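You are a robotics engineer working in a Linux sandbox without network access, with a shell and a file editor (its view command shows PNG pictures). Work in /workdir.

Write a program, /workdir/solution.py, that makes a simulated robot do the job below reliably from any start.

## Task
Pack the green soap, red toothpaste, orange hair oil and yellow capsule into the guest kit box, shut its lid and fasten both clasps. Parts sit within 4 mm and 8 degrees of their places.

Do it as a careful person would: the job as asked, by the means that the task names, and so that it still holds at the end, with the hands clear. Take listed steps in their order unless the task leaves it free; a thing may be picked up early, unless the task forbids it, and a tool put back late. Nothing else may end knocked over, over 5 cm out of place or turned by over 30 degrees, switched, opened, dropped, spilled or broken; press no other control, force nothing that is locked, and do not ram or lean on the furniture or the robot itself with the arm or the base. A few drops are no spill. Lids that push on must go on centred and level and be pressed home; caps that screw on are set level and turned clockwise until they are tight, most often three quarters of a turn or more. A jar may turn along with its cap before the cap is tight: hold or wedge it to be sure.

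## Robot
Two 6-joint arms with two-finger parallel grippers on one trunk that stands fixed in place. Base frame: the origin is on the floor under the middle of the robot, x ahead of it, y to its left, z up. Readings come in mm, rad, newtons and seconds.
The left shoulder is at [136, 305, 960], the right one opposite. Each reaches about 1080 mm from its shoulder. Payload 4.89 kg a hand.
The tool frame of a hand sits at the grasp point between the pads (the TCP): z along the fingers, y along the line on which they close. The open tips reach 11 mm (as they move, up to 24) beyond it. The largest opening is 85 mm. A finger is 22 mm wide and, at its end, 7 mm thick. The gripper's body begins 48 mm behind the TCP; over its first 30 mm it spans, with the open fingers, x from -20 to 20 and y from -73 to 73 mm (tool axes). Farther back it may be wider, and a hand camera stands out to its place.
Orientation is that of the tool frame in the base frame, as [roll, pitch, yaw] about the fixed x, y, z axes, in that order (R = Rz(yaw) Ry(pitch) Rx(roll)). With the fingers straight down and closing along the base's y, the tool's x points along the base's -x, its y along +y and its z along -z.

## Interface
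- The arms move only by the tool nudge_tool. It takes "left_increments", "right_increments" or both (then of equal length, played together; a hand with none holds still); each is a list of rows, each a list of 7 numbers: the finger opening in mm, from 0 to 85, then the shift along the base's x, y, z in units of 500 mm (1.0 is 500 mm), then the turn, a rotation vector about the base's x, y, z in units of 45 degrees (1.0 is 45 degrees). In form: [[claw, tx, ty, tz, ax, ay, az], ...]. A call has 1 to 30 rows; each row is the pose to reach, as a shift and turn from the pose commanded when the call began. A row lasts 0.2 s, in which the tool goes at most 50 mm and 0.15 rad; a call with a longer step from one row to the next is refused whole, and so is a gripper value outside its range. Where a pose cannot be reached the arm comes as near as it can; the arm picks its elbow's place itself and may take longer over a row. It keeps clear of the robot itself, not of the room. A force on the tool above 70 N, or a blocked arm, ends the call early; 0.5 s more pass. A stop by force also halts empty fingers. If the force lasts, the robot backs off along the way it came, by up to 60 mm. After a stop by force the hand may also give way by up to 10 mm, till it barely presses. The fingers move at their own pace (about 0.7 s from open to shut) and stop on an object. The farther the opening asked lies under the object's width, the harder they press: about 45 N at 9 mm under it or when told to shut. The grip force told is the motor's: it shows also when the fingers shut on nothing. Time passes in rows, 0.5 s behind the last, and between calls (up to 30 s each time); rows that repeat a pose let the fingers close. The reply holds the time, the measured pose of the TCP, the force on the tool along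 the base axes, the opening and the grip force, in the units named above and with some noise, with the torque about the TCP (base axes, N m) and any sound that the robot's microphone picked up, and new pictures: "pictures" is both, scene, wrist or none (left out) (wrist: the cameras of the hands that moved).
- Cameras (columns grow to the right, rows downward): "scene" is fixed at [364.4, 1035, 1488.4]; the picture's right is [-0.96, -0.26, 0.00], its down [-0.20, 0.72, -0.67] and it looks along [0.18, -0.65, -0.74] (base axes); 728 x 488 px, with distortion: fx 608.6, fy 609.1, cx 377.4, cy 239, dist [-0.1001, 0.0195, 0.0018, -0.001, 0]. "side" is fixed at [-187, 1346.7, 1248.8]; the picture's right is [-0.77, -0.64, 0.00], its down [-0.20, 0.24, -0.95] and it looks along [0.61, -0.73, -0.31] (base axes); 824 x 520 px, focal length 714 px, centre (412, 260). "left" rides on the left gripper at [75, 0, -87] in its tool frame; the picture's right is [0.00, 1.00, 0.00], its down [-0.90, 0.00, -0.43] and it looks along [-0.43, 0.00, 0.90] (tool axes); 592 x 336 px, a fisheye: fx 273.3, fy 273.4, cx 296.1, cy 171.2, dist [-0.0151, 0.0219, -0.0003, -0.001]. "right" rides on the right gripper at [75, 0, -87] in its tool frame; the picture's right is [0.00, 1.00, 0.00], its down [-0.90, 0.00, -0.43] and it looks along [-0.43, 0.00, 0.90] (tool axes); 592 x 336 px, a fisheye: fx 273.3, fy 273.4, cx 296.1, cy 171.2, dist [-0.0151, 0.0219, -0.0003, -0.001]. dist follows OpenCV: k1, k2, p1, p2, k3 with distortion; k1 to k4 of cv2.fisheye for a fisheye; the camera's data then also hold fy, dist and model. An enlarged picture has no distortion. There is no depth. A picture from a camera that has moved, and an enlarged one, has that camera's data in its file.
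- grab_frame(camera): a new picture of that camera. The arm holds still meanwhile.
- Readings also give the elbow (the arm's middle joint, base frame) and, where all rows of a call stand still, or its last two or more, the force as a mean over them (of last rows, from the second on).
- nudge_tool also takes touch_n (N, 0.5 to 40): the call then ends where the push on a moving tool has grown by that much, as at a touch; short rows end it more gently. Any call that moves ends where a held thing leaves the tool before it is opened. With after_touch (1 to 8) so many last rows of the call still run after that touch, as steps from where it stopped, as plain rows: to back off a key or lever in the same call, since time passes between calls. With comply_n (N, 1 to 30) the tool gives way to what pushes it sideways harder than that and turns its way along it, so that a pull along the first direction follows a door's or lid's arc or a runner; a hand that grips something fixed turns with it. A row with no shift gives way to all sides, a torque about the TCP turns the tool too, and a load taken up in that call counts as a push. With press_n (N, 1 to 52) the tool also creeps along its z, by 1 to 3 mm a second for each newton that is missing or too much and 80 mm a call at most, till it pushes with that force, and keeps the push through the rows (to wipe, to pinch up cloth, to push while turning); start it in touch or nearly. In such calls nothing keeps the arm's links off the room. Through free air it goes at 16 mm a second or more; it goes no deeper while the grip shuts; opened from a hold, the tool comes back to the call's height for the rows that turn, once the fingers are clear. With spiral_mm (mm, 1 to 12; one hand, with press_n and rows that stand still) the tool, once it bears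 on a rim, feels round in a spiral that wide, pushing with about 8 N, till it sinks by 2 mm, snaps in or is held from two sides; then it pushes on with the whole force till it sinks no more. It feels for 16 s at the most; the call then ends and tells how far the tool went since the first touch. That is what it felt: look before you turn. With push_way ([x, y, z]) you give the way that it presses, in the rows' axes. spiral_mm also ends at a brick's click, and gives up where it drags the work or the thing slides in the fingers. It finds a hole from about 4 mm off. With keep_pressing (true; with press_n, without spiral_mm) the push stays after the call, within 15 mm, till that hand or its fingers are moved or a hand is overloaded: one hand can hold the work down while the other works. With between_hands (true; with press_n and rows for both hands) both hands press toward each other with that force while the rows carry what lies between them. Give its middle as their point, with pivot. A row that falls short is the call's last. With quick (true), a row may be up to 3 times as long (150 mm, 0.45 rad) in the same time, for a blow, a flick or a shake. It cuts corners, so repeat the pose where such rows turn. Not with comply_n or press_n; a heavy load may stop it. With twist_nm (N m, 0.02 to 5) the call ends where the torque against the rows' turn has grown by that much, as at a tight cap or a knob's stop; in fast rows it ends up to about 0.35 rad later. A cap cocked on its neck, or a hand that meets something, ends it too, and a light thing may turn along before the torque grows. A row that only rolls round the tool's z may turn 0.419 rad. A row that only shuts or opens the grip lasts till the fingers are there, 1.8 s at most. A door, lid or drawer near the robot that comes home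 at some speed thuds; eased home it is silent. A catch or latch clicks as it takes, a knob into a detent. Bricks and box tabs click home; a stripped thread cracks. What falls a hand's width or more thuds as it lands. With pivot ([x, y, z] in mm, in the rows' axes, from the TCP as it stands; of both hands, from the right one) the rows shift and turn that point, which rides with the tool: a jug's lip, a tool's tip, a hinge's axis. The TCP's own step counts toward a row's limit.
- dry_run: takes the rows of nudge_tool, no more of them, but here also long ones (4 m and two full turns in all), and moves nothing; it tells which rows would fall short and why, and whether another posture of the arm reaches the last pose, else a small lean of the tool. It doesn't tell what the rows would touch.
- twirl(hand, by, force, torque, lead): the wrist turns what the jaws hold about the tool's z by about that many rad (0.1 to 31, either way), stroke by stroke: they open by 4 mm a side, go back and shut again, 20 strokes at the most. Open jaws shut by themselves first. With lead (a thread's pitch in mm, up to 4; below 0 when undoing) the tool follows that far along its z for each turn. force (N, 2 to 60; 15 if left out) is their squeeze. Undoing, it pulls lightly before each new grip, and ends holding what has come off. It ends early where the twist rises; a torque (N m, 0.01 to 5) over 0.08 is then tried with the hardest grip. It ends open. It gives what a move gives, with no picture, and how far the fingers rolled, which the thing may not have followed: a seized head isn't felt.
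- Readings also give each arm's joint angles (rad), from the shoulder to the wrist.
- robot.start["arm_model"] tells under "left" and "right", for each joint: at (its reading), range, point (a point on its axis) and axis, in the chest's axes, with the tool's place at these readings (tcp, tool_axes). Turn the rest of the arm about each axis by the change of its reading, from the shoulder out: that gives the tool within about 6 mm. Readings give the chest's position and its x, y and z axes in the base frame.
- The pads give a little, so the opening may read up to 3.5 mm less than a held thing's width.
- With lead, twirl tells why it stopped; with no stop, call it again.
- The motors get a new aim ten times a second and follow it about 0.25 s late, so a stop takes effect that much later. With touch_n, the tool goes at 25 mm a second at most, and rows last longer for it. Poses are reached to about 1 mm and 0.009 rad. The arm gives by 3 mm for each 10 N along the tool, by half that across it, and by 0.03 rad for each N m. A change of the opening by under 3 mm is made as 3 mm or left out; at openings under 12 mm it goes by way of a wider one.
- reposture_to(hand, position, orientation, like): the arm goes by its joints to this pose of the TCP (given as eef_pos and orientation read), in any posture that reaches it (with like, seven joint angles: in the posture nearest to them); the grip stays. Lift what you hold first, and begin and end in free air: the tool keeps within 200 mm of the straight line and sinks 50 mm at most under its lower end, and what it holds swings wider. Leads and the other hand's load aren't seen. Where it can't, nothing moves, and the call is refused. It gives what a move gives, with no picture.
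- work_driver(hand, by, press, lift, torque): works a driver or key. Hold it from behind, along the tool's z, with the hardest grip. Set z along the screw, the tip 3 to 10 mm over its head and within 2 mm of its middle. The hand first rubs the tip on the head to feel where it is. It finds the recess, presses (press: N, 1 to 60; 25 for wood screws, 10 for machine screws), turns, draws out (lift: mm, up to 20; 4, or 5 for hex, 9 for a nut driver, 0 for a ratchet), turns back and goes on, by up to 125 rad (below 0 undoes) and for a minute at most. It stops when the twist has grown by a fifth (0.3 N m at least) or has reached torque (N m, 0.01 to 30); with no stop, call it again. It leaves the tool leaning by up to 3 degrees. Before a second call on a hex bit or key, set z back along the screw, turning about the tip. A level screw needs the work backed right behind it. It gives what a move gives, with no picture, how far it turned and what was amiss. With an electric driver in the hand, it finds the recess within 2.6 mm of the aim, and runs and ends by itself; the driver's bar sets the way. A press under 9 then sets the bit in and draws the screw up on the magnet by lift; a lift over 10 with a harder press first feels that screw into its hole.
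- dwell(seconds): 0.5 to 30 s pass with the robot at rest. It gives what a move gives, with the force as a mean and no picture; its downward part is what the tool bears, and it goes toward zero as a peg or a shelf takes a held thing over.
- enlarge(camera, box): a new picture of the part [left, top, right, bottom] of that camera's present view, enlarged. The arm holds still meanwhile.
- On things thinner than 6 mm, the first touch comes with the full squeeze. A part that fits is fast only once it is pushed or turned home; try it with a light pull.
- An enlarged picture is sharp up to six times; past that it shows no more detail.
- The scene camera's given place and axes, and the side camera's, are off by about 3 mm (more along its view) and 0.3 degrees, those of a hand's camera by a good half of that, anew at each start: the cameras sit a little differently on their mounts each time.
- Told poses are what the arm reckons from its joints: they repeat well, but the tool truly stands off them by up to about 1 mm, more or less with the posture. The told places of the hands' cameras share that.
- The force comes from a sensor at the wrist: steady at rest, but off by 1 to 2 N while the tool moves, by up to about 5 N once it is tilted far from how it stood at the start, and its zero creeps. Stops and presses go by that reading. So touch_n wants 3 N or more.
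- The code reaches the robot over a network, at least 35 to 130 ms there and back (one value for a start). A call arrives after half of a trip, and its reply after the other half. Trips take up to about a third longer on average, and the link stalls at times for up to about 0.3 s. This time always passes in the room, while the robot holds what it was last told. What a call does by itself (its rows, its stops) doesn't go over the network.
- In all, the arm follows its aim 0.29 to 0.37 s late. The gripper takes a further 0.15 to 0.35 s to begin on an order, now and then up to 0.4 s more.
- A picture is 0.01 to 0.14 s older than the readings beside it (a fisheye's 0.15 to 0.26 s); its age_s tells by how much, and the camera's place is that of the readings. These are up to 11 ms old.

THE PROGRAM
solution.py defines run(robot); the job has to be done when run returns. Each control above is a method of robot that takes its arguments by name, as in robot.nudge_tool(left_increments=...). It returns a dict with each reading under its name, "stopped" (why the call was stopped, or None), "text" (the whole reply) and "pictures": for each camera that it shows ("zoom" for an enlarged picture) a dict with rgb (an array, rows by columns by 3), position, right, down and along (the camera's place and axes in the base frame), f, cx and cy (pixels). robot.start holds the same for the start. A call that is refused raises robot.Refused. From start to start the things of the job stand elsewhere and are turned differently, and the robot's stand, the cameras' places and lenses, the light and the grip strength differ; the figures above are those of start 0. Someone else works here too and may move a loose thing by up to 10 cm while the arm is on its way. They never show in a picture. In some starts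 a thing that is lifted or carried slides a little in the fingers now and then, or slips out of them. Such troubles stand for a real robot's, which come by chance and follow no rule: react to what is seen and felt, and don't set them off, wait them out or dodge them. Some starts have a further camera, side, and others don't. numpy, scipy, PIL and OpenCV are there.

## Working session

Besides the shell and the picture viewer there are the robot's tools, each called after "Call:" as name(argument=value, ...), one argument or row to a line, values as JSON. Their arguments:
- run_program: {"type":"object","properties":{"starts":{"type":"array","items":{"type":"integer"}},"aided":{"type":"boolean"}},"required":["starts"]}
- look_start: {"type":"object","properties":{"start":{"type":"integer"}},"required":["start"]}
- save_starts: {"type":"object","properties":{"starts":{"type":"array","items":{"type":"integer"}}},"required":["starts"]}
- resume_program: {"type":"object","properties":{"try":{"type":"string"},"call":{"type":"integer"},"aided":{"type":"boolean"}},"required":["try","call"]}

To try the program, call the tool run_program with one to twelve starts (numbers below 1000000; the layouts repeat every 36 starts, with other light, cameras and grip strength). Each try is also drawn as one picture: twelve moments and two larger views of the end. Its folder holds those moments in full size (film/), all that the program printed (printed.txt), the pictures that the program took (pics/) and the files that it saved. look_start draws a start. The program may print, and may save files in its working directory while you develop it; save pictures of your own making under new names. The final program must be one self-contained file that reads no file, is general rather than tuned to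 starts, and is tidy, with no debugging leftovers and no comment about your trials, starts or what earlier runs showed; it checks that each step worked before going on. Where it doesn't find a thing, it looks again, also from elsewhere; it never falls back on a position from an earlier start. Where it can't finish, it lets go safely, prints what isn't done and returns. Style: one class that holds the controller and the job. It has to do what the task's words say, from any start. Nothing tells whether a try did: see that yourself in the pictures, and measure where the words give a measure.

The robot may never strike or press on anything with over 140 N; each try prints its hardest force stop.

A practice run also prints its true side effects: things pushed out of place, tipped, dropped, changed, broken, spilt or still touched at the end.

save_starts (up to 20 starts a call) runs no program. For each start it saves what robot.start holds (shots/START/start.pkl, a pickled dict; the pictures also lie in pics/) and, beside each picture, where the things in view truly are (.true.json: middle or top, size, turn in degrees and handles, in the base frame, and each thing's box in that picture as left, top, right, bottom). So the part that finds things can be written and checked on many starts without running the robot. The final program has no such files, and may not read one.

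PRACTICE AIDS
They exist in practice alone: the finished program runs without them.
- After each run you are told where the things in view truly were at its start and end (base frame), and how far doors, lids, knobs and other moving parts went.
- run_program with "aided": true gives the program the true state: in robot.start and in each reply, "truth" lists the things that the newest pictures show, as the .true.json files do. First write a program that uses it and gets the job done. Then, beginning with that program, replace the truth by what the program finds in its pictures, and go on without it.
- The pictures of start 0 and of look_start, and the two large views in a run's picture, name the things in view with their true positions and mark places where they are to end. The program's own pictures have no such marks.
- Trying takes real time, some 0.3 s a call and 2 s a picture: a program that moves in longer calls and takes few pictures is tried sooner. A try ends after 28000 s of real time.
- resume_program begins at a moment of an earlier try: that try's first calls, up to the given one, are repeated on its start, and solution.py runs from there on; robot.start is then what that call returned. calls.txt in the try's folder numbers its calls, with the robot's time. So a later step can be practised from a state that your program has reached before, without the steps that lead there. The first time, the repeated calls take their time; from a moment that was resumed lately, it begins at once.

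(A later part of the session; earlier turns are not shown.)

```bash
cd /workdir && ls -la . src dev && wc -l src/* && cat src/a_head.py src/a_vis.py
```

```text
.:
total 88
drwxr-xr-x  9 agent agent  4096 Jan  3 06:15 .
drwxr-xr-x 22 root  root   4096 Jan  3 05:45 ..
drwxr-xr-x  2 agent agent  4096 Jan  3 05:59 __pycache__
drwxr-xr-x  2 agent agent  4096 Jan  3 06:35 dev
drwxr-xr-x  2 agent agent  4096 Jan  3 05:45 pics
drwxr-xr-x 33 agent agent  4096 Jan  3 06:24 runs
drwxr-xr-x 38 agent agent  4096 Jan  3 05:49 shots
-rw-r--r--  1 agent agent 44636 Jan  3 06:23 solution.py
drwxr-xr-x  2 agent agent  4096 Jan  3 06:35 src
drwxr-xr-x  3 agent agent  4096 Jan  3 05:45 start0

dev:
total 11100
drwxr-xr-x 2 agent agent    4096 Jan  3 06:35 .
drwxr-xr-x 9 agent agent    4096 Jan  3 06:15 ..
-rw-r--r-- 1 agent agent   49188 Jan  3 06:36 a.png
-rw-r--r-- 1 agent agent 2393953 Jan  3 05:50 b.png
-rw-r--r-- 1 agent agent    1615 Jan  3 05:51 cam.py
-rw-r--r-- 1 agent agent    1336 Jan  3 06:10 col.py
-rw-r--r-- 1 agent agent     807 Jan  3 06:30 data.py
-rw-r--r-- 1 agent agent     678 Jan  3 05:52 e1.py
-rw-r--r-- 1 agent agent     623 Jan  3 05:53 e2.py
-rw-r--r-- 1 agent agent     815 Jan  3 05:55 e3.py
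-rw-r--r-- 1 agent agent    2277 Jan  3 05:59 e4.py
-rw-r--r-- 1 agent agent    1055 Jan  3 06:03 e5.py
-rw-r--r-- 1 agent agent    3115 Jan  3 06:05 e6.py
-rw-r--r-- 1 agent agent    1479 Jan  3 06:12 e7.py
-rw-r--r-- 1 agent agent     544 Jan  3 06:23 ed.py
-rw-r--r-- 1 agent agent    2639 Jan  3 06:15 fake.py
-rw-r--r-- 1 agent agent    1962 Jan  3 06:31 g1.py
-rw-r--r-- 1 agent agent    1521 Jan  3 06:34 g2.py
-rw-r--r-- 1 agent agent    1156 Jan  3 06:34 g3.py
-rw-r--r-- 1 agent agent     666 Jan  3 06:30 geo.py
-rw-r--r-- 1 agent agent  142470 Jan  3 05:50 lay.png
-rw-r--r-- 1 agent agent     586 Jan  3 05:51 leaf.py
-rw-r--r-- 1 agent agent     852 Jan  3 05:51 leaf2.py
-rwxr-xr-x 1 agent agent     198 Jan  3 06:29 lg.sh
-rw-r--r-- 1 agent agent    3594 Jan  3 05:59 lib.py
-rw-r--r-- 1 agent agent     650 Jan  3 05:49 list.py
-rw-r--r-- 1 agent agent   43898 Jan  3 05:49 list.txt
-rw-r--r-- 1 agent agent 2867075 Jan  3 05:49 m0.png
-rw-r--r-- 1 agent agent 2845806 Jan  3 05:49 m1.png
-rw-r--r-- 1 agent agent 2894955 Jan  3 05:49 m2.png
-rw-r--r-- 1 agent agent     392 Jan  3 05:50 mont.py
-rw-r--r-- 1 agent agent    1810 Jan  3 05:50 plot.py
-rw-r--r-- 1 agent agent    1017 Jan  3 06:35 rig.py
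-rw-r--r-- 1 agent agent    1137 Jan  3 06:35 t1.py
-rw-r--r-- 1 agent agent    1164 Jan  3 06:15 tail_truth.py
-rwxr-xr-x 1 agent agent     156 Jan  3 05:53 z.sh

src:
total 92
drwxr-xr-x 2 agent agent  4096 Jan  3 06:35 .
drwxr-xr-x 9 agent agent  4096 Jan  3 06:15 ..
-rw-r--r-- 1 agent agent  4003 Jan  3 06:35 a_head.py
-rw-r--r-- 1 agent agent  2679 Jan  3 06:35 a_vis.py
-rw-r--r-- 1 agent agent 13949 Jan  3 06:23 b_motion.py
-rw-r--r-- 1 agent agent  3259 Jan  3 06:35 c_fit.py
-rw-r--r-- 1 agent agent  6119 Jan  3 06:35 c_see.py
-rw-r--r-- 1 agent agent  5461 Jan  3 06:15 c_stub.py
-rw-r--r-- 1 agent agent 14935 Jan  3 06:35 c_things.py
-rw-r--r-- 1 agent agent 21199 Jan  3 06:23 d_job.py
  111 src/a_head.py
   62 src/a_vis.py
  262 src/b_motion.py
   51 src/c_fit.py
  109 src/c_see.py
   93 src/c_stub.py
  268 src/c_things.py
  425 src/d_job.py
 1381 total
"""Pack the guest kit box as its leaflet shows, shut the lid and fasten both clasps.

Lengths are in mm and angles in degrees. A pose is a 4 x 4 matrix. The frame of a
thing lies in the middle of its underside, with x along its length; the y axis of
the box points to its hinge.
"""
from itertools import product
from types import SimpleNamespace as Record

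import cv2
import numpy as np
from numpy.linalg import inv, norm
from scipy import ndimage
from scipy.spatial.transform import Rotation

TABLE = 740.0
CRUISE = 190.0
CARRY = 42.0
HANDS = ("left", "right")
DOWN = np.diag([-1.0, 1.0, -1.0, 1.0])

FLOOR = 3.5
LID_TOP = 41.4
HINGE = np.array([0.0, 47.5, 32.0])
CLASPS = (42.0, -42.0)
HALF_OPEN = 65.0
OPEN = 124.0

# The white edges of the clear box: half length, half width, corner radius, height.
BODY_LINES = ((69.6, 41.5, 7.5, 1.0), (74.1, 46.0, 11.0, 30.4))
LID_LINES = ((56.7, 30.6, 3.0, 41.0), (73.1, 45.0, 10.5, 40.5), (74.9, 46.8, 12.0, 32.4))

# The items in packing order.
#   hue, saturation: the range of its colour, and the least that counts
#   place: where it belongs in the box
#   entry, release, heading: where it passes the rim, where it is let go, and the hand's turn there
#   tips: the height of the fingertips over its underside
#   jaws: the openings to approach, to squeeze, that holding it reads, and to let go
# There is no room for a finger between the walls and the capsule or the toothpaste, so the
# one is pushed the last of the way, and the other is let go into its slot from the rim.
ITEMS = {
    "capsule": Record(size=(50, 50, 27), hue=(33, 60), saturation=0.48, place=(45.1, 17.0, FLOOR),
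                      entry=(29.0, 7.0), release=(29.0, 7.0, FLOOR), heading=52, tips=5.0, jaws=(68, 38, 40.5, 50)),
    "soap": Record(size=(88, 45, 16), hue=(64, 145), saturation=0.24, place=(-25.2, 3.9, FLOOR),
                   entry=(-23.8, 3.2), release=(-25.4, 3.2, FLOOR), heading=0, tips=5.0, jaws=(65, 40, 44.8, 48)),
    "toothpaste": Record(size=(110, 21, 19), hue=(-25, 18), saturation=0.32, place=(-8.0, -31.4, FLOOR),
                         entry=(-8.0, -29.0), release=(-8.0, -31.6, 20.5), heading=0, tips=12.0,
                         jaws=(45, 18, 20.7, 30)),
    "hair oil": Record(size=(105, 27, 17), hue=(16, 35), saturation=0.48, place=(-17.5, -4.0, 19.5),
                       entry=(-15.2, -5.0), release=(-16.8, -4.3, 19.5), heading=0, tips=4.5, jaws=(50, 24, 27.2, 33)),
}

# Where the leaflet pictures each item: along the sheet from its middle, and up from its foot.
LEAFLET_MARKS = {
    "toothpaste": ((76, 43), (98, 43), (119, 43), (140, 43), (162, 43), (-78, 69), (-45, 57), (-15, 46), (-67, 177)),
    "capsule": ((156, 87), (176, 87), (166, 77), (166, 97), (15, 68)),
    "soap": ((75, 87), (105, 87), (130, 87), (-63, 191)),
}


def shift(x=0.0, y=0.0, z=0.0):
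    pose = np.eye(4)
    pose[:3, 3] = x, y, z
    return pose


def spin(x=0.0, y=0.0, z=0.0):
    pose = np.eye(4)
    pose[:3, :3] = cv2.Rodrigues(np.radians([x, y, z]))[0]
    return pose


def on_table(x, y, yaw):
    return shift(x, y, TABLE) @ spin(z=yaw)


def apply(pose, points):
    return np.asarray(points, float) @ pose[:3, :3].T + pose[:3, 3]


def yaw_of(pose):
    return np.degrees(np.arctan2(pose[1, 0], pose[0, 0]))


def tilt_of(pose):
    return np.degrees(np.arccos(np.clip(pose[2, 2], -1, 1)))


def wrap(angle, period=360):
    return (angle + period / 2) % period - period / 2


def unit(vectors):
    return vectors / (norm(vectors, axis=-1, keepdims=True) + 1e-9)


def between(start, end):
    """The shift and the rotation vector that lead from one pose to another."""
    turn = Rotation.from_matrix(end[:3, :3] @ start[:3, :3].T)
    return end[:3, 3] - start[:3, 3], turn.as_rotvec(degrees=True)


def tip_reach(width):
    """How far the fingertips stand beyond the TCP at this opening."""
    return np.sqrt(57.5 ** 2 - (width / 2 - 5.5) ** 2) - 33


def lid_pose(angle):
    return shift(*HINGE) @ spin(x=-angle) @ shift(*-HINGE)


def outline(half_x, half_y, radius, z, spacing=4.0):
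    """A rounded rectangle as short segments, anticlockwise."""
    angles = np.radians([90 * corner + step for corner in range(4) for step in range(0, 91, 10)])
    signs = np.repeat([(1, 1), (-1, 1), (-1, -1), (1, -1)], 10, axis=0)
    corners = signs * (half_x - radius, half_y - radius) + radius * np.c_[np.cos(angles), np.sin(angles)]
    return segments(np.c_[corners, np.full(40, z)], spacing)


def segments(corners, spacing):
    """A closed polygon cut into segments of about equal length."""
    ring = np.vstack([corners, corners[:1]])
    way = np.r_[0, np.cumsum(norm(np.diff(ring, axis=0), axis=1))]
    stops = np.linspace(0, way[-1], int(way[-1] / spacing) + 1)
    points = np.stack([np.interp(stops, way, column) for column in ring.T], 1)
    return np.stack([points[:-1], points[1:]], 1)


def corners(*spans):
    return np.array(list(product(*spans)), float)


def coloured_hull(name):
    """Points whose convex hull is the coloured part of an item."""
    around = np.radians(np.arange(0, 360, 15))
    cos, sin = np.cos(around), np.sin(around)
    if name == "capsule":
        return np.vstack([np.c_[r * cos, r * sin, z + 0 * cos] for r, z in ((25, 0.5), (17.5, 14), (13, 22), (8, 27))])
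    if name == "soap":
        return np.vstack([corners((-44.3, 44.3), (-20.9, 20.9), (8,)), corners((-29, 29), (-18.5, 18.5), (1, 15))])
    if name == "toothpaste":
        return corners((-55, 55), (-10.5, 10.5), (0, 19))
    cos, sin = np.sign(cos) * abs(cos) ** 0.6, np.sign(sin) * abs(sin) ** 0.6
    sections = ((-52.5, 11, 6), (-49.5, 13.5, 8.5), (11, 13.5, 8.5), (20, 11, 7.5), (32, 5, 5))
    return np.vstack([np.c_[x + 0 * cos, a * cos, 8.5 + b * sin] for x, a, b in sections])


def grid(centre, reach, step):
    """Points at the centre's height, on a square grid round it."""
    span = np.arange(-reach, reach + step / 2, step)
    return centre + corners(span, span, (0,))


def ramp(values, width):
    return np.clip(values / width + 0.5, 0, 1)


def project(view, local):
    """The pixels of points that are given in the camera's frame."""
    return local[..., :2] / np.maximum(local[..., 2:], 1.0) * view.f + view.centre


def sample(image, pixels):
    flat = np.clip(pixels, -9, 9999).astype(np.float32).reshape(len(pixels), -1, 2)
    return cv2.remap(image, flat, None, cv2.INTER_LINEAR).reshape(pixels.shape[:-1] + image.shape[2:])


def nudged(pose, change):
    """A pose changed in its own frame by x, y, yaw and, if given, z, roll and pitch."""
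    x, y, yaw, z, roll, pitch = np.r_[change, np.zeros(6 - len(change))]
    return pose @ shift(x, y, z) @ spin(roll, pitch, yaw)
```

```bash
cd /workdir && cat src/b_motion.py src/c_see.py src/c_fit.py
```

```text
class GuestKitPacker:
    """The controller and the job. A step that did not work raises RuntimeError."""

    def __init__(self, robot):
        self.robot = robot
        self.readings = dict(robot.start)
        self.cameras = robot.start["pictures"]
        chest = np.array(robot.start["chest position"], float)
        self.shoulder = {hand: chest + robot.start["arm_model"][hand]["point"][0] for hand in HANDS}
        self.mount = {hand: inv(self.tool(hand)) @ self.camera_pose(self.cameras[hand]) for hand in HANDS}
        self.mount_error = {}
        self.grip = dict.fromkeys(HANDS, 85.0)
        self.hand = self.packer = HANDS[0]
        self.leaflet = self.box = self.held = None
        self.table_map = np.zeros((240, 140), bool)
        self.lid = 0.0
        self.folds = dict.fromkeys(CLASPS, 95.0)
        self.items = {}
        self.slid = np.zeros(2)
        self.undone = [f"packing the {name}" for name in ITEMS] + ["shutting the lid", "fastening the clasps"]

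    # Moving

    def tool(self, hand=None):
        hand = hand or self.hand
        pose = shift(*self.readings[f"{hand}_eef_pos"])
        pose[:3, :3] = Rotation.from_euler("xyz", self.readings[f"{hand}_orientation"]).as_matrix()
        return pose

    def width(self):
        return self.readings[f"{self.hand}_width"]

    def follow(self, poses, grip=None, step=45.0, turn=8.0, hold=0, **options):
        """Move straight from pose to pose; returns why the move stopped early, if it did."""
        if grip is not None:
            self.grip[self.hand] = float(grip)
        origin = last = self.tool()
        rows = []
        for pose in poses:
            offset, rotation = between(last, pose)
            count = int(max(1, np.ceil(max(norm(offset) / step, norm(rotation) / turn) - 0.01)))
            for part in np.arange(1, count + 1) / count:
                row = spin(*rotation * part) @ last
                row[:3, 3] = last[:3, 3] + offset * part
                rows.append(row)
            last = pose
        rows += rows[-1:] * hold
        for first in range(0, len(rows), 30):
            batch = rows[first:first + 30]
            steps = [between(origin, row) for row in batch]
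            increments = [np.r_[self.grip[self.hand], d / 500, r / 45].tolist() for d, r in steps]
            self.readings.update(self.robot.nudge_tool(**{f"{self.hand}_increments": increments}, **options))
            if self.readings["stopped"]:
                break
            origin = batch[-1]
        return self.readings["stopped"]

    def move(self, *poses, **options):
        """A move that has to arrive."""
        stopped = self.follow(poses, **options)
        offset, rotation = between(self.tool(), poses[-1])
        if stopped or norm(offset) > 5 or norm(rotation) > 3:
            raise RuntimeError(stopped or "the hand fell short")

    def feel(self, pose, step, force):
        """Move down to a pose till a touch that comes twice at one height; returns whether there was one."""
        height = np.inf
        while self.follow([pose], step=step, touch_n=force):
            if self.held and self.width() < ITEMS[self.held.name].jaws[1] + 0.7:
                raise RuntimeError(f"the {self.held.name} slipped")
            if self.tool()[2, 3] > height - 1:
                return True
            height, step = self.tool()[2, 3], min(step, 2)
        return False

    def lower(self, pose, slack=2.0):
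        """Move down to a pose gently; a touch more than slack above it is a failure."""
        if self.follow([pose], step=5, touch_n=5) and self.tool()[2, 3] > pose[2, 3] + 1:
            self.feel(pose, 3, 5)
        if self.tool()[2, 3] > pose[2, 3] + slack:
            raise RuntimeError("the hand met something on its way down")

    def jaws(self, width):
        self.follow([self.tool()], grip=width, hold=3)

    def rise(self, height):
        self.move(shift(z=height) @ self.tool(), step=15)

    def travel(self, goal, grip=None):
        """Go to a pose round whatever stands in the way."""
        grip = self.grip[self.hand] if grip is None else grip
        self.move(*self.route(goal, grip), grip=grip, hold=1)

    def park(self):
        """Lift the hand and draw it in before its shoulder."""
        outward = np.sign(self.shoulder[self.hand][1])
        rest = shift(*self.shoulder[self.hand] + (320, 10 * outward, 150)) @ DOWN
        if self.leaflet is None:
            self.follow([shift(z=max(0, rest[2, 3] - self.tool()[2, 3])) @ self.tool(), rest], hold=1)
        else:
            self.travel(rest, 85)

    def use(self, hand):
        if hand != self.hand:
            self.park()
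            self.hand = hand

    # Reach and room

    def posture(self, hand, poses):
        """The elbow-up inverse kinematics of a stack of tool poses."""
        shoulder = self.shoulder[hand]
        sideways = -134 * np.sign(shoulder[1])
        across, along = poses[:, :3, 0], poses[:, :3, 2]
        wrist = poses[:, :3, 3] - 242 * along
        x, y, _ = (wrist - shoulder).T
        azimuth = np.arctan2(y, x) - np.arcsin(np.clip(sideways / np.hypot(x, y), -1, 1))
        ahead = np.stack([np.cos(azimuth), np.sin(azimuth), 0 * x], 1)
        normal = np.cross((0, 0, 1), ahead)
        link = unit(np.cross(along, normal))
        forearm = wrist - 100 * link - sideways * normal - shoulder
        span = norm(forearm, axis=1)
        slope = (np.arctan2(forearm[:, 2], (forearm * ahead).sum(1))
                 + np.arccos(np.clip((425 ** 2 + span ** 2 - 392 ** 2) / (850 * span), -1, 1)))
        elbow = 425 * (np.cos(slope)[:, None] * ahead + np.outer(np.sin(slope), (0, 0, 1)))
        roll = np.arctan2((np.cross(link, across) * along).sum(1), -(link * across).sum(1))
        links = [wrist - 100 * link] + [shoulder + forearm + (elbow - forearm) * k / 5 for k in range(6)]
        return Record(azimuth=np.degrees(azimuth), roll=np.degrees(roll), span=span, links=np.stack(links, 1))

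    def spheres(self, hand, poses, width, load=None):
        """Centres (pose by sphere) and radii of spheres that cover the hand, its load and the arm."""
        half, tip = width / 2, tip_reach(width)
        finger = [(7, half + 4, tip - 4, 4), (4, half + 8, tip - 18, 9), (0, half + 13, tip - 34, 14),
                  (0, half + 19, tip - 50, 16), (0, 46 + half / 3, -62, 18)]
        balls = [(a * x, b * y, z, r) for x, y, z, r in finger for a in (1, -1)[:1 + (x > 0)] for b in (1, -1)]
        balls += [(0, 0, -90, 42), (0, 0, -135, 45), (0, 0, -185, 45), (0, 0, -242, 58),
                  (78, 0, -95, 28), (50, 0, -120, 22), (-48, 0, -115, 26)]
        if load:
            length, breadth, height = ITEMS[load.name].size
            corners = product(np.linspace(8 - length / 2, length / 2 - 8, 4), (8 - breadth / 2, breadth / 2 - 8))
            balls += [(*apply(load.pose, (x, y, 10)), 10) for x, y in corners]
        balls = np.array(balls)
        centres = balls[:, :3] @ poses[:, :3, :3].transpose(0, 2, 1) + poses[:, None, :3, 3]
        links = self.posture(hand, poses).links
        return np.concatenate([centres, links], 1), np.r_[balls[:, 3], 62, 70, 48, 48, 48, 55, 75]

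    def room(self, poses, width, blocks, hand=None, load=None):
        """For each tool pose, the least margin to the arm's limits, the other arm and the blocks."""
        hand, poses = hand or self.hand, np.array(poses)
        arm = self.posture(hand, poses)
        centres, radii = self.spheres(hand, poses, width, load)
        margins = [812 - arm.span, arm.span - 160, 2 * (171 - abs(arm.roll))]
        for pose, low, high in blocks:
            local = apply(inv(pose), centres)
            outside = np.maximum(np.array(low) - local, local - high)
            gaps = norm(np.maximum(outside, 0), axis=2) + np.minimum(outside.max(2), 0)
            margins.append((gaps - radii).min(1))
        return np.min(margins, axis=0)

    def fixed_blocks(self, hand=None):
        """The leaflet, the wall behind it and the resting arm, each as (pose, low corner, high corner)."""
        idle = self.shoulder[HANDS[(hand or self.hand) == HANDS[0]]]
        return [(self.leaflet @ spin(x=60), (-220, -5, -12), (220, 315, 8)),
                (self.leaflet, (-220, 60, 0), (220, 200, 100)),
                (self.leaflet, (-2000, 200, -500), (2000, 900, 2000)),
                (shift(*idle), (100, -115, 120), (390, 115, 500))]

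    def box_blocks(self, box, lid):
        """The box and its lid with the clasps; a half-open lid has one of them folded in."""
        return [(box, (-76, -48, 0), (76, 50, 32)),
                (box @ lid_pose(lid), (-77, -70, 31), (77, 48, 43)),
                (box @ lid_pose(lid), (34, -64, 18), (50, -46, 36))]

    def item_blocks(self, but=None):
        sizes = {name: np.array(ITEMS[name].size) for name in self.items if name != but}
        return [(self.items[name], size * (-0.5, -0.5, 0) - 2, size * (0.5, 0.5, 1) + 2)
                for name, size in sizes.items()]

    def all_blocks(self, but=None):
        box = [] if self.box is None else self.box_blocks(self.box, self.lid)
        return self.fixed_blocks() + box + self.item_blocks(but)

    def roomiest(self, options, width, blocks, hand=None):
        """Of several lists of poses, the first with ample room, else the one with most: index and room."""
        rooms = [min(12, self.room(poses, width, blocks, hand).min()) for poses in options]
        return int(np.argmax(rooms)), max(rooms)

    def choose(self, options, width, what):
        """Of several lists of poses in the box's frame, the one to work with."""
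        index, room = self.roomiest([self.box @ poses for poses in options], width, self.fixed_blocks())
        if room < -4:
            raise RuntimeError(f"there is no room to {what}")
        return options[index]

    def path(self, start, goal, corners, shares):
        """Rows from start over corners to goal, with these shares of the turn done at the corners."""
        ends = np.array([start, goal])
        arm = self.posture(self.hand, ends)
        axes = np.cross((0, 0, -1), ends[:, :3, 2])
        leans = unit(axes) * np.degrees(np.arccos(np.clip(-ends[:, 2, 2:3], -1, 1)))
        first, last = (yaw_of(spin(*-lean) @ end @ DOWN) for lean, end in zip(leans, ends))
        by_joints = np.diff(arm.roll + arm.azimuth)[0]
        turn = by_joints + wrap(last - first - by_joints)
        keys = np.c_[np.vstack([start[:3, 3], *corners, goal[:3, 3]]), np.r_[0, shares, 1]]
        steps = np.diff(keys, axis=0)
        sweep = np.hypot(turn, norm(leans[1] - leans[0]))
        counts = np.ceil(np.maximum(norm(steps[:, :3], axis=1) / (24 if self.held else 44),
                                    steps[:, 3] * sweep / (6 if self.held else 7.5)) + 1e-6)
        times = np.r_[0, np.cumsum(counts)]
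        rows = np.stack([np.interp(np.arange(1, times[-1] + 1), times, column) for column in keys.T], 1)
        share = rows[:, 3:]
        rotations = (Rotation.from_rotvec(leans[0] + share * (leans[1] - leans[0]), degrees=True)
                     * Rotation.from_rotvec((first + share * turn) * (0, 0, 1), degrees=True))
        poses = np.tile(np.eye(4), (len(rows), 1, 1))
        poses[:, :3, :3], poses[:, :3, 3] = rotations.as_matrix() @ DOWN[:3, :3], rows[:, :3]
        return poses

    def route(self, goal, grip):
        """The shortest clear path; a load stays low and over the table where it can."""
        start = self.tool()
        a, b = start[:3, 3], goal[:3, 3]
        shoulder = self.shoulder[self.hand][:2]
        middle = (a + b)[:2] / 2 if self.box is None else self.box[:2, 3]
        ring = [np.array([np.cos(angle), np.sin(angle)]) for angle in np.radians(range(0, 360, 30))]
        detours = [[]] + [[middle + radius * way] for radius in (110, 190, 270) for way in ring]
        detours += [[middle + 230 * ring[k], middle + 190 * ring[(k + side) % 12]]
                    for k in range(12) for side in (-2, 2)]
        inland = self.inland()
        level = max(a[2], b[2])
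        plans = []
        for height in {level, max(level, TABLE + CRUISE), max(level, TABLE + 320)}:
            raised = np.array([shift(z=height - pose[2, 3]) @ pose for pose in (start, goal)])
            excess = self.posture(self.hand, raised).span - 805
            drawn_in = np.clip(1.4 * excess, 0, height - np.array([a[2], b[2]]))
            ends = raised[:, :2, 3] + drawn_in[:, None] * unit(shoulder - raised[:, :2, 3])
            for detour in detours:
                corners = np.array([(*spot, height) for spot in [ends[0], *detour, ends[1]]])
                lengths = np.cumsum(norm(np.diff(np.vstack([a, corners, b]), axis=0), axis=1) + 1)
                cost = lengths[-1]
                if self.held:
                    cost += 3 * (height - level) + sum(10 * max(0, 40 - inland[self.cell(spot)]) for spot in detour)
                even = (lengths[:-1] - lengths[0]) / (lengths[-2] - lengths[0])
                plans.append((cost, corners, even))
                if detour:
                    plans += [(cost + 30, corners, np.ceil(even)), (cost + 30, corners, np.floor(even))]
        blocks = self.all_blocks(self.held and self.held.name)
        width = max(grip, self.width())
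        at_ends = self.room([start, goal], width, blocks, load=self.held)
        best, most = None, -np.inf
        for _, corners, shares in sorted(plans, key=lambda plan: plan[0]):
            poses = self.path(start, goal, corners, shares)
            away = norm(poses[:, None, :3, 3] - np.array([a, b]), axis=2)
            wanted = np.minimum(6, (at_ends - 2 + 0.04 * away).min(1))
            spare = (self.room(poses, width, blocks, load=self.held) - wanted).min()
            if spare > most:
                best, most = poses, spare
            if spare >= 0:
                break
        if most < -6:
            raise RuntimeError("there is no clear way for the hand")
        return best

    # Pictures

    def camera_pose(self, picture):
        pose = shift(*picture["position"])
        pose[:3, :3] = np.transpose([picture["right"], picture["down"], picture["along"]])
        return pose

    def look(self, camera, points=None):
        """A new view, enlarged to hold these points."""
        lens = self.cameras[camera]
        size = np.array(lens["rgb"].shape[1::-1])
        low, high = np.zeros(2), size
        if points is not None:
            pose = self.tool(camera) @ self.mount[camera] if camera in HANDS else self.camera_pose(lens)
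            local = apply(inv(pose), points)
            angle = np.arctan2(norm(local[:, :2], axis=1), local[:, 2])
            radius = np.minimum(angle, 0.9) if camera in HANDS else np.tan(np.minimum(angle, 1.2))
            pixels = unit(local[:, :2]) * radius[:, None] * lens["f"] + (lens["cx"], lens["cy"])
            low = np.clip(pixels.min(0), 0, size - 100)
            high = np.clip(pixels.max(0), low + 100, size)
        reply = self.robot.enlarge(camera=camera, box=[int(value) for value in (*low, *high)])
        return self.view_of(camera, reply["pictures"]["zoom"])

    def view_of(self, camera, picture):
        rgb = np.asarray(picture["rgb"], np.float32)
        hue, saturation, value = cv2.split(cv2.cvtColor(cv2.GaussianBlur(rgb, (0, 0), 0.7), cv2.COLOR_RGB2HSV))
        view = Record(pose=self.camera_pose(picture) @ self.mount_error.get(camera, np.eye(4)), f=picture["f"],
                      centre=np.array([picture["cx"], picture["cy"]]) - 0.5, hue=wrap(hue - 120) + 120,
                      saturation=saturation, value=value, white=np.log(rgb.min(2) + 25),
                      free=np.ones(hue.shape, np.uint8))
        for hand in HANDS:
            if hand == camera:
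                self.hide_fingers(view, hand)
            elif camera not in HANDS:
                centres, radii = self.spheres(hand, self.tool(hand)[None], 85)
                for centre, radius in zip(centres[0], radii):
                    self.hide(view, centre + 0.8 * radius * corners(*[(-1, 1)] * 3))
        if self.leaflet is not None:
            self.hide_leaflet(view)
        return view

    def hide(self, view, points):
        """Mark the hull of these points as a part of the view that tells nothing."""
        local = apply(inv(view.pose), points)
        if local[:, 2].min() > 5:
            cv2.fillConvexPoly(view.free, cv2.convexHull(project(view, local).round().astype(np.int32)), 0)

    def hide_fingers(self, view, hand):
        half = self.readings[f"{hand}_width"] / 2
        tip = tip_reach(2 * half)
        pad = ((half - 0.5, tip + 1), (half + 9, tip + 1), (half + 17, tip - 10), (half + 20, tip - 36),
               (half - 0.5, tip - 38))
        links = ((half + 2, tip - 34), (half + 34, tip - 40), (half + 42, tip - 55), (70, -72), (8, -72))
        palm = ((0, -62), (45, -62), (45, -85), (0, -85))
        for side, (section, depth) in product((1, -1), ((pad, 12), (links, 19), (palm, 24))):
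            self.hide(view, apply(self.tool(hand), [(x, side * y, z) for y, z in section for x in (-depth, depth)]))

    def hide_leaflet(self, view):
        self.hide(view, apply(self.leaflet @ spin(x=60), corners((-215, 215), (8, 315), (0,))))

    def ground(self, view, mask, height):
        """The points at a height over the table that the marked pixels show."""
        rays = np.c_[(np.c_[columns, rows] - view.centre) / view.f, np.ones(len(rows))] @ view.pose[:3, :3].T
        rays = rays[rays[:, 2] < -0.1]
        return view.pose[:3, 3] + rays * (TABLE + height - view.pose[2, 3]) / rays[:, 2:]

    def scale(self, view, point):
        """Pixels per mm at a point."""
        return view.f / max(80, apply(inv(view.pose), point)[2])

    def colour(self, view, name):
        """How much each pixel has the colour of an item, from 0 to 1."""
        item = ITEMS[name]
        inside = np.minimum(view.hue - item.hue[0], item.hue[1] - view.hue)
        return ramp(inside, 4) * ramp(view.saturation - item.saturation, 0.16) * ramp(view.value - 14, 10) * view.free

    def blue(self, view):
        inside = np.minimum(view.hue - 165, 255 - view.hue)
        return ramp(inside, 10) * ramp(view.saturation - 0.08, 0.06) * ramp(view.value - 50, 20) * view.free

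    def ridges(self, view, point, blur):
        """Thin white lines near a point, widened by blur (mm); clutter counts against itself."""
        scale = self.scale(view, point)
        size = 2 * int(max(2, 2.5 * scale)) + 1
        lines = cv2.morphologyEx(cv2.GaussianBlur(view.white, (0, 0), 0.7), cv2.MORPH_TOPHAT, np.ones((size, size)))
        lines = np.clip((lines - 0.03) / 0.12, 0, 1) * view.free
        return cv2.GaussianBlur(lines, (0, 0), blur * scale) - 0.7 * cv2.blur(lines, (3 * size, 3 * size))

    def best_pose(self, view, layers, spots, yaws):
        """Of upright poses at these spots, the one whose points lie best on the layers (image, points, weight)."""
        camera = inv(view.pose)
        origins = apply(camera, spots).astype(np.float32)[:, None]
        scores = np.zeros((len(yaws), len(spots)))
        for (index, yaw), (image, points, weight) in product(enumerate(yaws), layers):
            turned = (points @ (camera @ spin(z=yaw))[:3, :3].T).astype(np.float32)
            scores[index] += weight * sample(image, project(view, origins + turned)).mean(1)
        turn, spot = np.unravel_index(np.argmax(scores), scores.shape)
        return shift(*spots[spot]) @ spin(z=yaws[turn]), scores.max()

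    def thinned(self, points, step, reach=700):
        """One spot on the table for each grid cell that holds a point, within reach before the leaflet."""
        if self.leaflet is not None:
            local = apply(inv(self.leaflet), points)
            points = points[(norm(local[:, :2], axis=1) < reach) & (local[:, 1] < 200)]
        cells, counts = np.unique((points[:, :2] / step).round(), axis=0, return_counts=True)
        cells = cells[np.argsort(-counts)[:8000]]
        return np.c_[cells * step, np.full(len(cells), TABLE)]

    # Fitting models to edges

    def match_edges(self, part, state, reach):
        """Seek the edge of each segment of a part up to reach mm to either side."""
        view = part.view
        local = apply(part.pose(state), part.segments)
        ends = project(view, local)
        scale = view.f / np.maximum(local[..., 2].mean(1), 20)
        normals = unit(ends[:, 1] - ends[:, 0])[:, ::-1] * (1, -1)
        normals *= np.sign(((ends[:, 0] - ends.mean((0, 1))) * normals).sum())
        grain = max(0.2, 0.3 / np.median(scale))
        offsets = np.arange(-int(reach / grain) - 10, int(reach / grain) + 11) * grain
        across = offsets[:, None] * (normals * scale[:, None])[:, None]
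        lines = [across + (ends[:, :1] * share + ends[:, 1:] * (1 - share)) for share in (0.2, 0.5, 0.8)]
        profile = ndimage.gaussian_filter1d(sum(sample(part.image, line) for line in lines) / 3, 2.0, axis=1)
        if part.ridge:
            strength = profile - np.maximum(np.roll(profile, 8, 1), np.roll(profile, -8, 1))
            strength = np.where(profile >= ndimage.maximum_filter1d(profile, 7, axis=1) - 0.03, strength, 0) / 0.08
        else:
            strength = (np.roll(profile, 3, 1) - np.roll(profile, -3, 1)) / 0.25
        free = ndimage.minimum_filter1d(sample(view.free, lines[1]), 13, axis=1) > 0
        strength = np.where(free & (abs(offsets) <= reach), strength, 0)
        peaks = (strength >= ndimage.maximum_filter1d(strength, 9, axis=1)) & (strength > 1)
        best = np.argmax(peaks * np.minimum(strength, 3) / (1 + 2 * (offsets / reach) ** 2), axis=1)
        found = peaks.any(1)
        return Record(part=part, points=part.segments.mean(1)[found], normals=(normals / scale[:, None])[found],
                      pixels=lines[1][np.arange(len(best)), best][found], visible=free[:, len(offsets) // 2].sum())

    def fit(self, parts, spread, reaches=(5, 3, 2, 1.2), state=None):
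        """Least squares on edges. parts(state) lists what is to be seen, spread is the prior of the state.

        Returns the state, its uncertainty and the share of the visible segments that lie on an edge.
        """
        spread = np.array(spread, float)
        state = np.zeros(len(spread)) if state is None else np.array(state, float)
        for reach in reaches:
            matches = [self.match_edges(part, state, reach) for part in parts(state)]

            def misses(trial):
                return np.concatenate([((project(m.part.view, apply(m.part.pose(trial), m.points)) - m.pixels)
                                        * m.normals).sum(1) for m in matches])

            for tolerance in reach * np.array([1, 0.5, 0.3, 0.3]):
                miss = misses(state)
                slopes = np.stack([(misses(state + step) - miss) / 0.01 for step in 0.01 * np.eye(len(state))], 1)
                weighted = slopes.T / (1 + (miss / tolerance) ** 2) ** 2
                information = weighted @ slopes + np.diag(spread ** -2)
                state = state - np.linalg.solve(information, weighted @ miss + state / spread ** 2)
        share = (abs(misses(state)) < reach / 2).sum() / max(20, sum(m.visible for m in matches))
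        return Record(state=state, doubt=np.sqrt(np.diag(inv(information))), share=share)
```

```bash
cd /workdir && cat src/c_things.py
```

```text
    # The leaflet and the table

    def find_leaflet(self, view):
        sheet = spin(x=60)
        spots = self.thinned(self.ground(view, self.colour(view, "toothpaste") * (view.value > 70) > 0.7, 37), 8)
        if not len(spots):
            return
        anchor = shift(-119, -21.5) @ sheet
        paper = ramp(view.white - np.log(125), 0.3) * (1 - self.blue(view))
        layers = [(cv2.GaussianBlur(self.colour(view, name), (0, 0), 1),
                   apply(anchor, np.pad(marks, ((0, 0), (0, 1)))), 1) for name, marks in LEAFLET_MARKS.items()]
        layers += [(paper, apply(anchor, corners(range(-190, 200, 38), (16, 245), (0,))), 1),
                   (self.blue(view), corners(range(-310, 80, 38), (-36,), (0,)), 1)]
        pose, _ = self.best_pose(view, layers, spots, np.arange(0, 360, 3))
        pose, score = self.best_pose(view, layers, grid(pose[:3, 3], 12, 2), yaw_of(pose) + np.arange(-4, 4.5, 0.5))
        if score > 3.2:
            self.leaflet = pose @ anchor @ inv(sheet)
            self.fit_leaflet(view, (14, 8, 5))
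            self.hide_leaflet(view)

    def fit_leaflet(self, view, reaches):
        """Set the leaflet by the edges of its white sheet."""
        start = self.leaflet
        part = Record(view=view, image=view.white, ridge=False,
                      segments=apply(spin(x=60) @ shift(y=157), outline(210, 150.5, 1, 0, 12)),
                      pose=lambda state: inv(view.pose) @ nudged(start, state))
        self.leaflet = nudged(start, self.fit(lambda _: [part], (1, 1, 0.3), reaches).state)

    def map_table(self, view):
        """Add the blue top that this view shows before the leaflet to the map of the table."""
        rows, columns = np.indices(self.table_map.shape)
        points = np.stack([10 * columns + 5, 10 * rows - 1195, np.full(rows.shape, TABLE)], -1)
        along, behind, _ = np.moveaxis(apply(inv(self.leaflet), points), -1, 0)
        stand = (abs(along) < 210) & (behind > -25) & (behind < 190)
        blue = sample(self.blue(view), project(view, apply(inv(view.pose), points))) > 0.6
        labels, _ = ndimage.label(ndimage.binary_opening(blue & (behind < 190)) | stand | self.table_map)
        top = labels == labels[stand].max(initial=-1)
        self.table_map |= ndimage.binary_fill_holes(ndimage.binary_closing(top, iterations=9))

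    def cell(self, spot):
        return tuple(np.clip((spot[1] / 10 + 120, spot[0] / 10), 0, np.array(self.table_map.shape) - 1).astype(int))

    def inland(self):
        """For each cell of the map, its distance from the table's edge."""
        return 10 * ndimage.distance_transform_edt(self.table_map)

    # The box

    def box_points(self, margin):
        """Points round the box and its lid, for framing a picture."""
        body = corners((-76 - margin, 76 + margin), (-50 - margin, 50 + margin), (0, 32))
        lid = apply(lid_pose(self.lid), corners((-76 - margin / 2, 76 + margin / 2), (-72,), (41,)))
        return apply(self.box, body if self.held else np.vstack([body, lid]))

    def box_parts(self, view, pose, lid):
        """The lines to fit; pose(state) is the box in the camera's frame. A shut lid's edges blur with the rim."""
        lines = (BODY_LINES[0], LID_LINES[0]) if lid < 1 else BODY_LINES
        return [Record(view=view, image=view.white, ridge=True, pose=pose,
                       segments=np.vstack([outline(*line) for line in lines]))]

    def match_box(self, view, spots, yaws, blur):
        """The pose among these at which the box's lines lie best on white ones, and how well they do."""
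        body = np.vstack([outline(*line, 6 * blur)[:, 0] for line in BODY_LINES])
        lid = np.vstack([outline(*line, 6 * blur)[:, 0] for line in LID_LINES[:2]])
        image = self.ridges(view, spots.mean(0), blur)
        return self.best_pose(view, [(image, body, 1), (image, apply(lid_pose(self.lid), lid), 1 if self.lid < 1 else 0.3)],
                              spots, yaws)

    def clasp_contrast(self, view, box, distances, height):
        """How much whiter than its surroundings each clasp is at these distances before the box's middle."""
        points = corners(CLASPS, distances, (-3, 3, -13, 13))
        points = np.c_[points[:, 0] + points[:, 2], -points[:, 1], np.full(len(points), height)]
        white = sample(view.white, project(view, apply(inv(view.pose) @ box, points))).reshape(2, -1, 4)
        return white[..., :2].mean(2) - white[..., 2:].mean(2)

    def find_box(self, view):
        """The box's pose as a view from afar shows it, or None."""
        middle = apply(self.leaflet, (0, -150, 0))
        size = int(70 * self.scale(view, middle))
        density = cv2.blur(np.maximum(self.ridges(view, middle, 2), 0) * (view.saturation < 0.3), (size, size))
        spots = self.thinned(self.ground(view, density > 0.02, 25), 5)
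        inland = self.inland()
        spots = spots[[inland[self.cell(spot)] > 0 for spot in spots]]
        if not len(spots):
            return None
        pose, _ = self.match_box(view, spots, np.arange(0, 180 if self.lid < 1 else 360, 4), 2.5)
        pose, score = self.match_box(view, grid(pose[:3, 3], 12, 1.5), yaw_of(pose) + np.arange(-6, 7), 1.2)
        if score < (0.42 if self.lid < 1 else 0.25):
            return None
        ways = [pose, pose @ spin(z=180)]
        if self.box is not None:
            return min(ways, key=lambda way: abs(wrap(yaw_of(way) - yaw_of(self.box))))
        return self.clasps_first(view, pose)

    def clasps_first(self, view, pose):
        """Of the two ways round, the one that has the open clasps at the front."""
        return max((pose, pose @ spin(z=180)), key=lambda way: self.clasp_contrast(view, way, (56, 60, 64), 39).mean())

    def fit_box(self, view, reach, turn):
        """Find the box near where it was last seen; returns whether it is there."""
        pose = self.box
        if reach > 15:
            pose, _ = self.match_box(view, grid(pose[:3, 3], reach, 4), yaw_of(pose) + np.arange(-turn, turn + 1, 3), 2)
        start, _ = self.match_box(view, grid(pose[:3, 3], 7.5, 1.5), yaw_of(pose) + np.arange(-4.5, 5, 1.5), 1)
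        parts = self.box_parts(view, lambda state: inv(view.pose) @ nudged(start, state), self.lid)
        result = self.fit(lambda _: parts, (5, 5, 3), (3, 2, 1.2))
        if result.share < 0.35 or result.doubt.max() > 0.5:
            return False
        self.set_box(nudged(start, result.state))
        return True

    def set_box(self, pose):
        """The box has moved to this pose, and what lies in it with it."""
        for name in self.items:
            if self.in_box(name):
                self.items[name] = pose @ inv(self.box) @ self.items[name]
        self.box = pose

    def measure_lid(self, view):
        """Take the lid's angle from the lines that the body does not explain; in doubt it stays as it is."""
        camera = inv(view.pose) @ self.box
        image = self.ridges(view, self.box[:3, 3], 0.8)
        body = [project(view, apply(camera, outline(*line)[:, 0])).round().astype(np.int32) for line in BODY_LINES]
        cv2.polylines(image, body, True, 0, int(4 * self.scale(view, self.box[:3, 3])) + 1)
        lines = np.vstack([outline(*line)[:, 0] for line in LID_LINES + LID_LINES[:1]])
        angles = np.arange(0, 171, 0.5)
        scores = sample(image, project(view, np.array([apply(camera @ lid_pose(a), lines) for a in angles]))).mean(1)
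        best = np.argmax(scores * np.where(abs(angles - self.lid) < 6, 1.5, 1))
        if scores[best] > 0.1:
            self.lid = angles[best] * (angles[best] > 2.5)

    # The items

    def item_parts(self, name, views, pose):
        """parts(state) for an item's coloured silhouette in each view; pose(state) is where it lies."""
        hull = coloured_hull(name)
        images = []
        for view in views:
            size = 2 * int(1.3 * self.scale(view, self.items[name][:3, 3])) + 1
            images.append(cv2.morphologyEx(self.colour(view, name), cv2.MORPH_CLOSE, np.ones((size, size))))

        def part(view, image, state):
            pixels = project(view, apply(inv(view.pose) @ pose(state), hull)).astype(np.float32)
            ring = hull[cv2.convexHull(pixels, returnPoints=False).ravel()]
            return Record(view=view, image=image, ridge=False, segments=segments(ring, 2.5),
                          pose=lambda trial: inv(view.pose) @ pose(trial))

        return lambda state: [part(view, image, state) for view, image in zip(views, images)]

    def match_item(self, view, name, spots, yaws):
        """The pose among these that has the item's colour inside and none round it, and how well it does."""
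        length, breadth, height = ITEMS[name].size
        if name == "hair oil":
            inside = np.vstack([corners((-48, -44, 14, 18), (-7, 0, 7), (12,)), corners((24, 29), (0,), (11,))])
        else:
            inset = 9 if name == "capsule" else 5
            inside = outline(length / 2 - inset, breadth / 2 - inset, 15 if name == "capsule" else 1, 11, 8)[:, 0]
        ring = outline(length / 2 + 8, breadth / 2 + 8, 32 if name == "capsule" else 6, height / 2, 10)[:, 0]
        image = cv2.GaussianBlur(self.colour(view, name), (0, 0), 1.5 * self.scale(view, spots.mean(0)))
        return self.best_pose(view, [(image, inside, 1), (image, ring, -1.5)], spots, yaws)

    def find_item(self, view, name):
        """The item's pose wherever on the table a view shows it, or None."""
        spots = self.thinned(self.ground(view, self.colour(view, name) > 0.6, 11), 3)
        inland = self.inland()
        spots = spots[[inland[self.cell(spot)] > 0 for spot in spots]]
        if not len(spots):
            return None
        if name == "hair oil":
            spots = self.thinned((spots[:, None] + grid(np.zeros(3), 14, 7)).reshape(-1, 3), 3)
        pose, score = self.match_item(view, name, spots, np.arange(0, 1 if name == "capsule" else 360, 6))
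        return pose if score > 0.4 else None

    def fit_item(self, name, views, start):
        """Fit an item that lies flat; returns its pose and the share of its outline that was seen."""
        parts = self.item_parts(name, views, lambda state: nudged(start, state))
        result = self.fit(parts, (5, 5, 0.01 if name == "capsule" else 5), (6, 4, 2.5, 2))
        return nudged(start, result.state), result.share * (result.doubt[:2].max() < 0.8)

    # Looking

    def look_from(self, spot, heading=None, height=CRUISE):
        """Bring the hand's camera over a spot, turned as near to a heading as there is room for."""
        if heading is None:
            heading = yaw_of(self.tool() @ DOWN)
        sideways = np.cross(unit((spot - self.shoulder[self.hand]) * (1, 1, 0)), (0, 0, 1))
        poses = [shift(*spot[:2], TABLE) @ spin(*sideways * lean) @ spin(z=heading + turn) @ shift(20, 0, height) @ DOWN
                 for turn in (0, 30, -30, 60, -60, 90, -90, 135, -135, 180) for lean in (0, 8, -8, 16, 25)]
        rooms = self.room(poses, 85, self.all_blocks())
        self.travel(poses[np.argmax(np.minimum(rooms, 10))], 85)

    def overviews(self):
        """Views of the whole table from the fixed cameras, then from the raised hands."""
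        for camera in ("scene", "side"):
            if camera in self.cameras:
                if self.leaflet is None:
                    self.find_leaflet(self.look(camera))
                if self.leaflet is not None:
                    yield self.look(camera, apply(self.leaflet, corners((-480, 380), (-400, 60), (0,))))
        working = self.hand
        for (lean, turn), self.hand in product(((25, 45), (25, 0), (10, -45), (10, 90), (40, 30)), HANDS):
            rest = self.tool()
            inward = -np.sign(self.shoulder[self.hand][1])
            self.follow([shift(*rest[:3, 3]) @ spin(z=turn * inward) @ spin(y=-lean) @ DOWN], hold=2)
            view = self.look(self.hand, apply(self.tool(), corners((-80, 150), (-380, 380), (350,))))
            self.follow([rest])
            self.hand = working
            if self.leaflet is None:
                self.find_leaflet(view)
            if self.leaflet is not None:
                yield view

    def survey(self, wanted=("box", *ITEMS)):
        """With the arms out of the way, look from one place after another till these things are found."""
        self.park()
        missing = list(wanted)
        for view in self.overviews():
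            self.map_table(view)
            for name in list(missing):
                pose = self.find_box(view) if name == "box" else self.find_item(view, name)
                if pose is None:
                    continue
                missing.remove(name)
                if name != "box":
                    self.items[name] = pose
                elif self.box is None:
                    self.box = pose
                else:
                    self.set_box(pose)
            if not missing:
                return
        raise RuntimeError("not found: " + ", ".join(missing))

    def see_box(self):
        """Whether the box is where it was, seen from where the hand is."""
        return self.fit_box(self.look(self.hand, self.box_points(12)), 8, 4)

    def view_box(self, heading=None, height=CRUISE):
        """A view of the box from above; a box that is not there is looked for."""
        for attempt in range(4):
            if attempt == 2:
                self.survey(["box"])
            self.look_from(apply(self.box, (0, 50 * (20 < self.lid < 100), 0)), heading, 270 if attempt % 2 else height)
            view = self.look(self.hand, self.box_points(130 if attempt % 2 else 25))
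            if self.fit_box(view, *((130, 45) if attempt % 2 else (28, 9))):
                if attempt % 2 == 0:
                    return view
                return self.view_box(heading, height)
        raise RuntimeError("the box was not found")

    def calibrate(self):
        """Learn how the hand's camera sits on its mount, from three views of the box."""
        if self.hand in self.mount_error:
            return
        views, seen = [], []
        azimuth = self.posture(self.hand, np.array([self.box @ DOWN])).azimuth[0]
        for turn, height in ((0, 230), (90, 130), (-90, 160)):
            views.append(self.view_box(azimuth + turn, height))
            self.box = self.clasps_first(views[-1], self.box)
            seen.append(self.box[:3, 3])
        box = self.box
        parts = [part for view in views for part in self.box_parts(
            view, lambda state, view=view: inv(nudged(view.pose, state[3:])) @ nudged(box, state[:3]), self.lid)]
        result = self.fit(lambda _: parts, (9, 9, 5, 5, 5, 0.5, 7, 0.5, 0.5), (8, 6, 4, 3, 2, 1.2, 1.2))
        if result.share < 0.6:
            raise RuntimeError("the views of the box do not agree")
        self.box, self.mount_error[self.hand] = nudged(box, result.state[:3]), nudged(np.eye(4), result.state[3:])
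```

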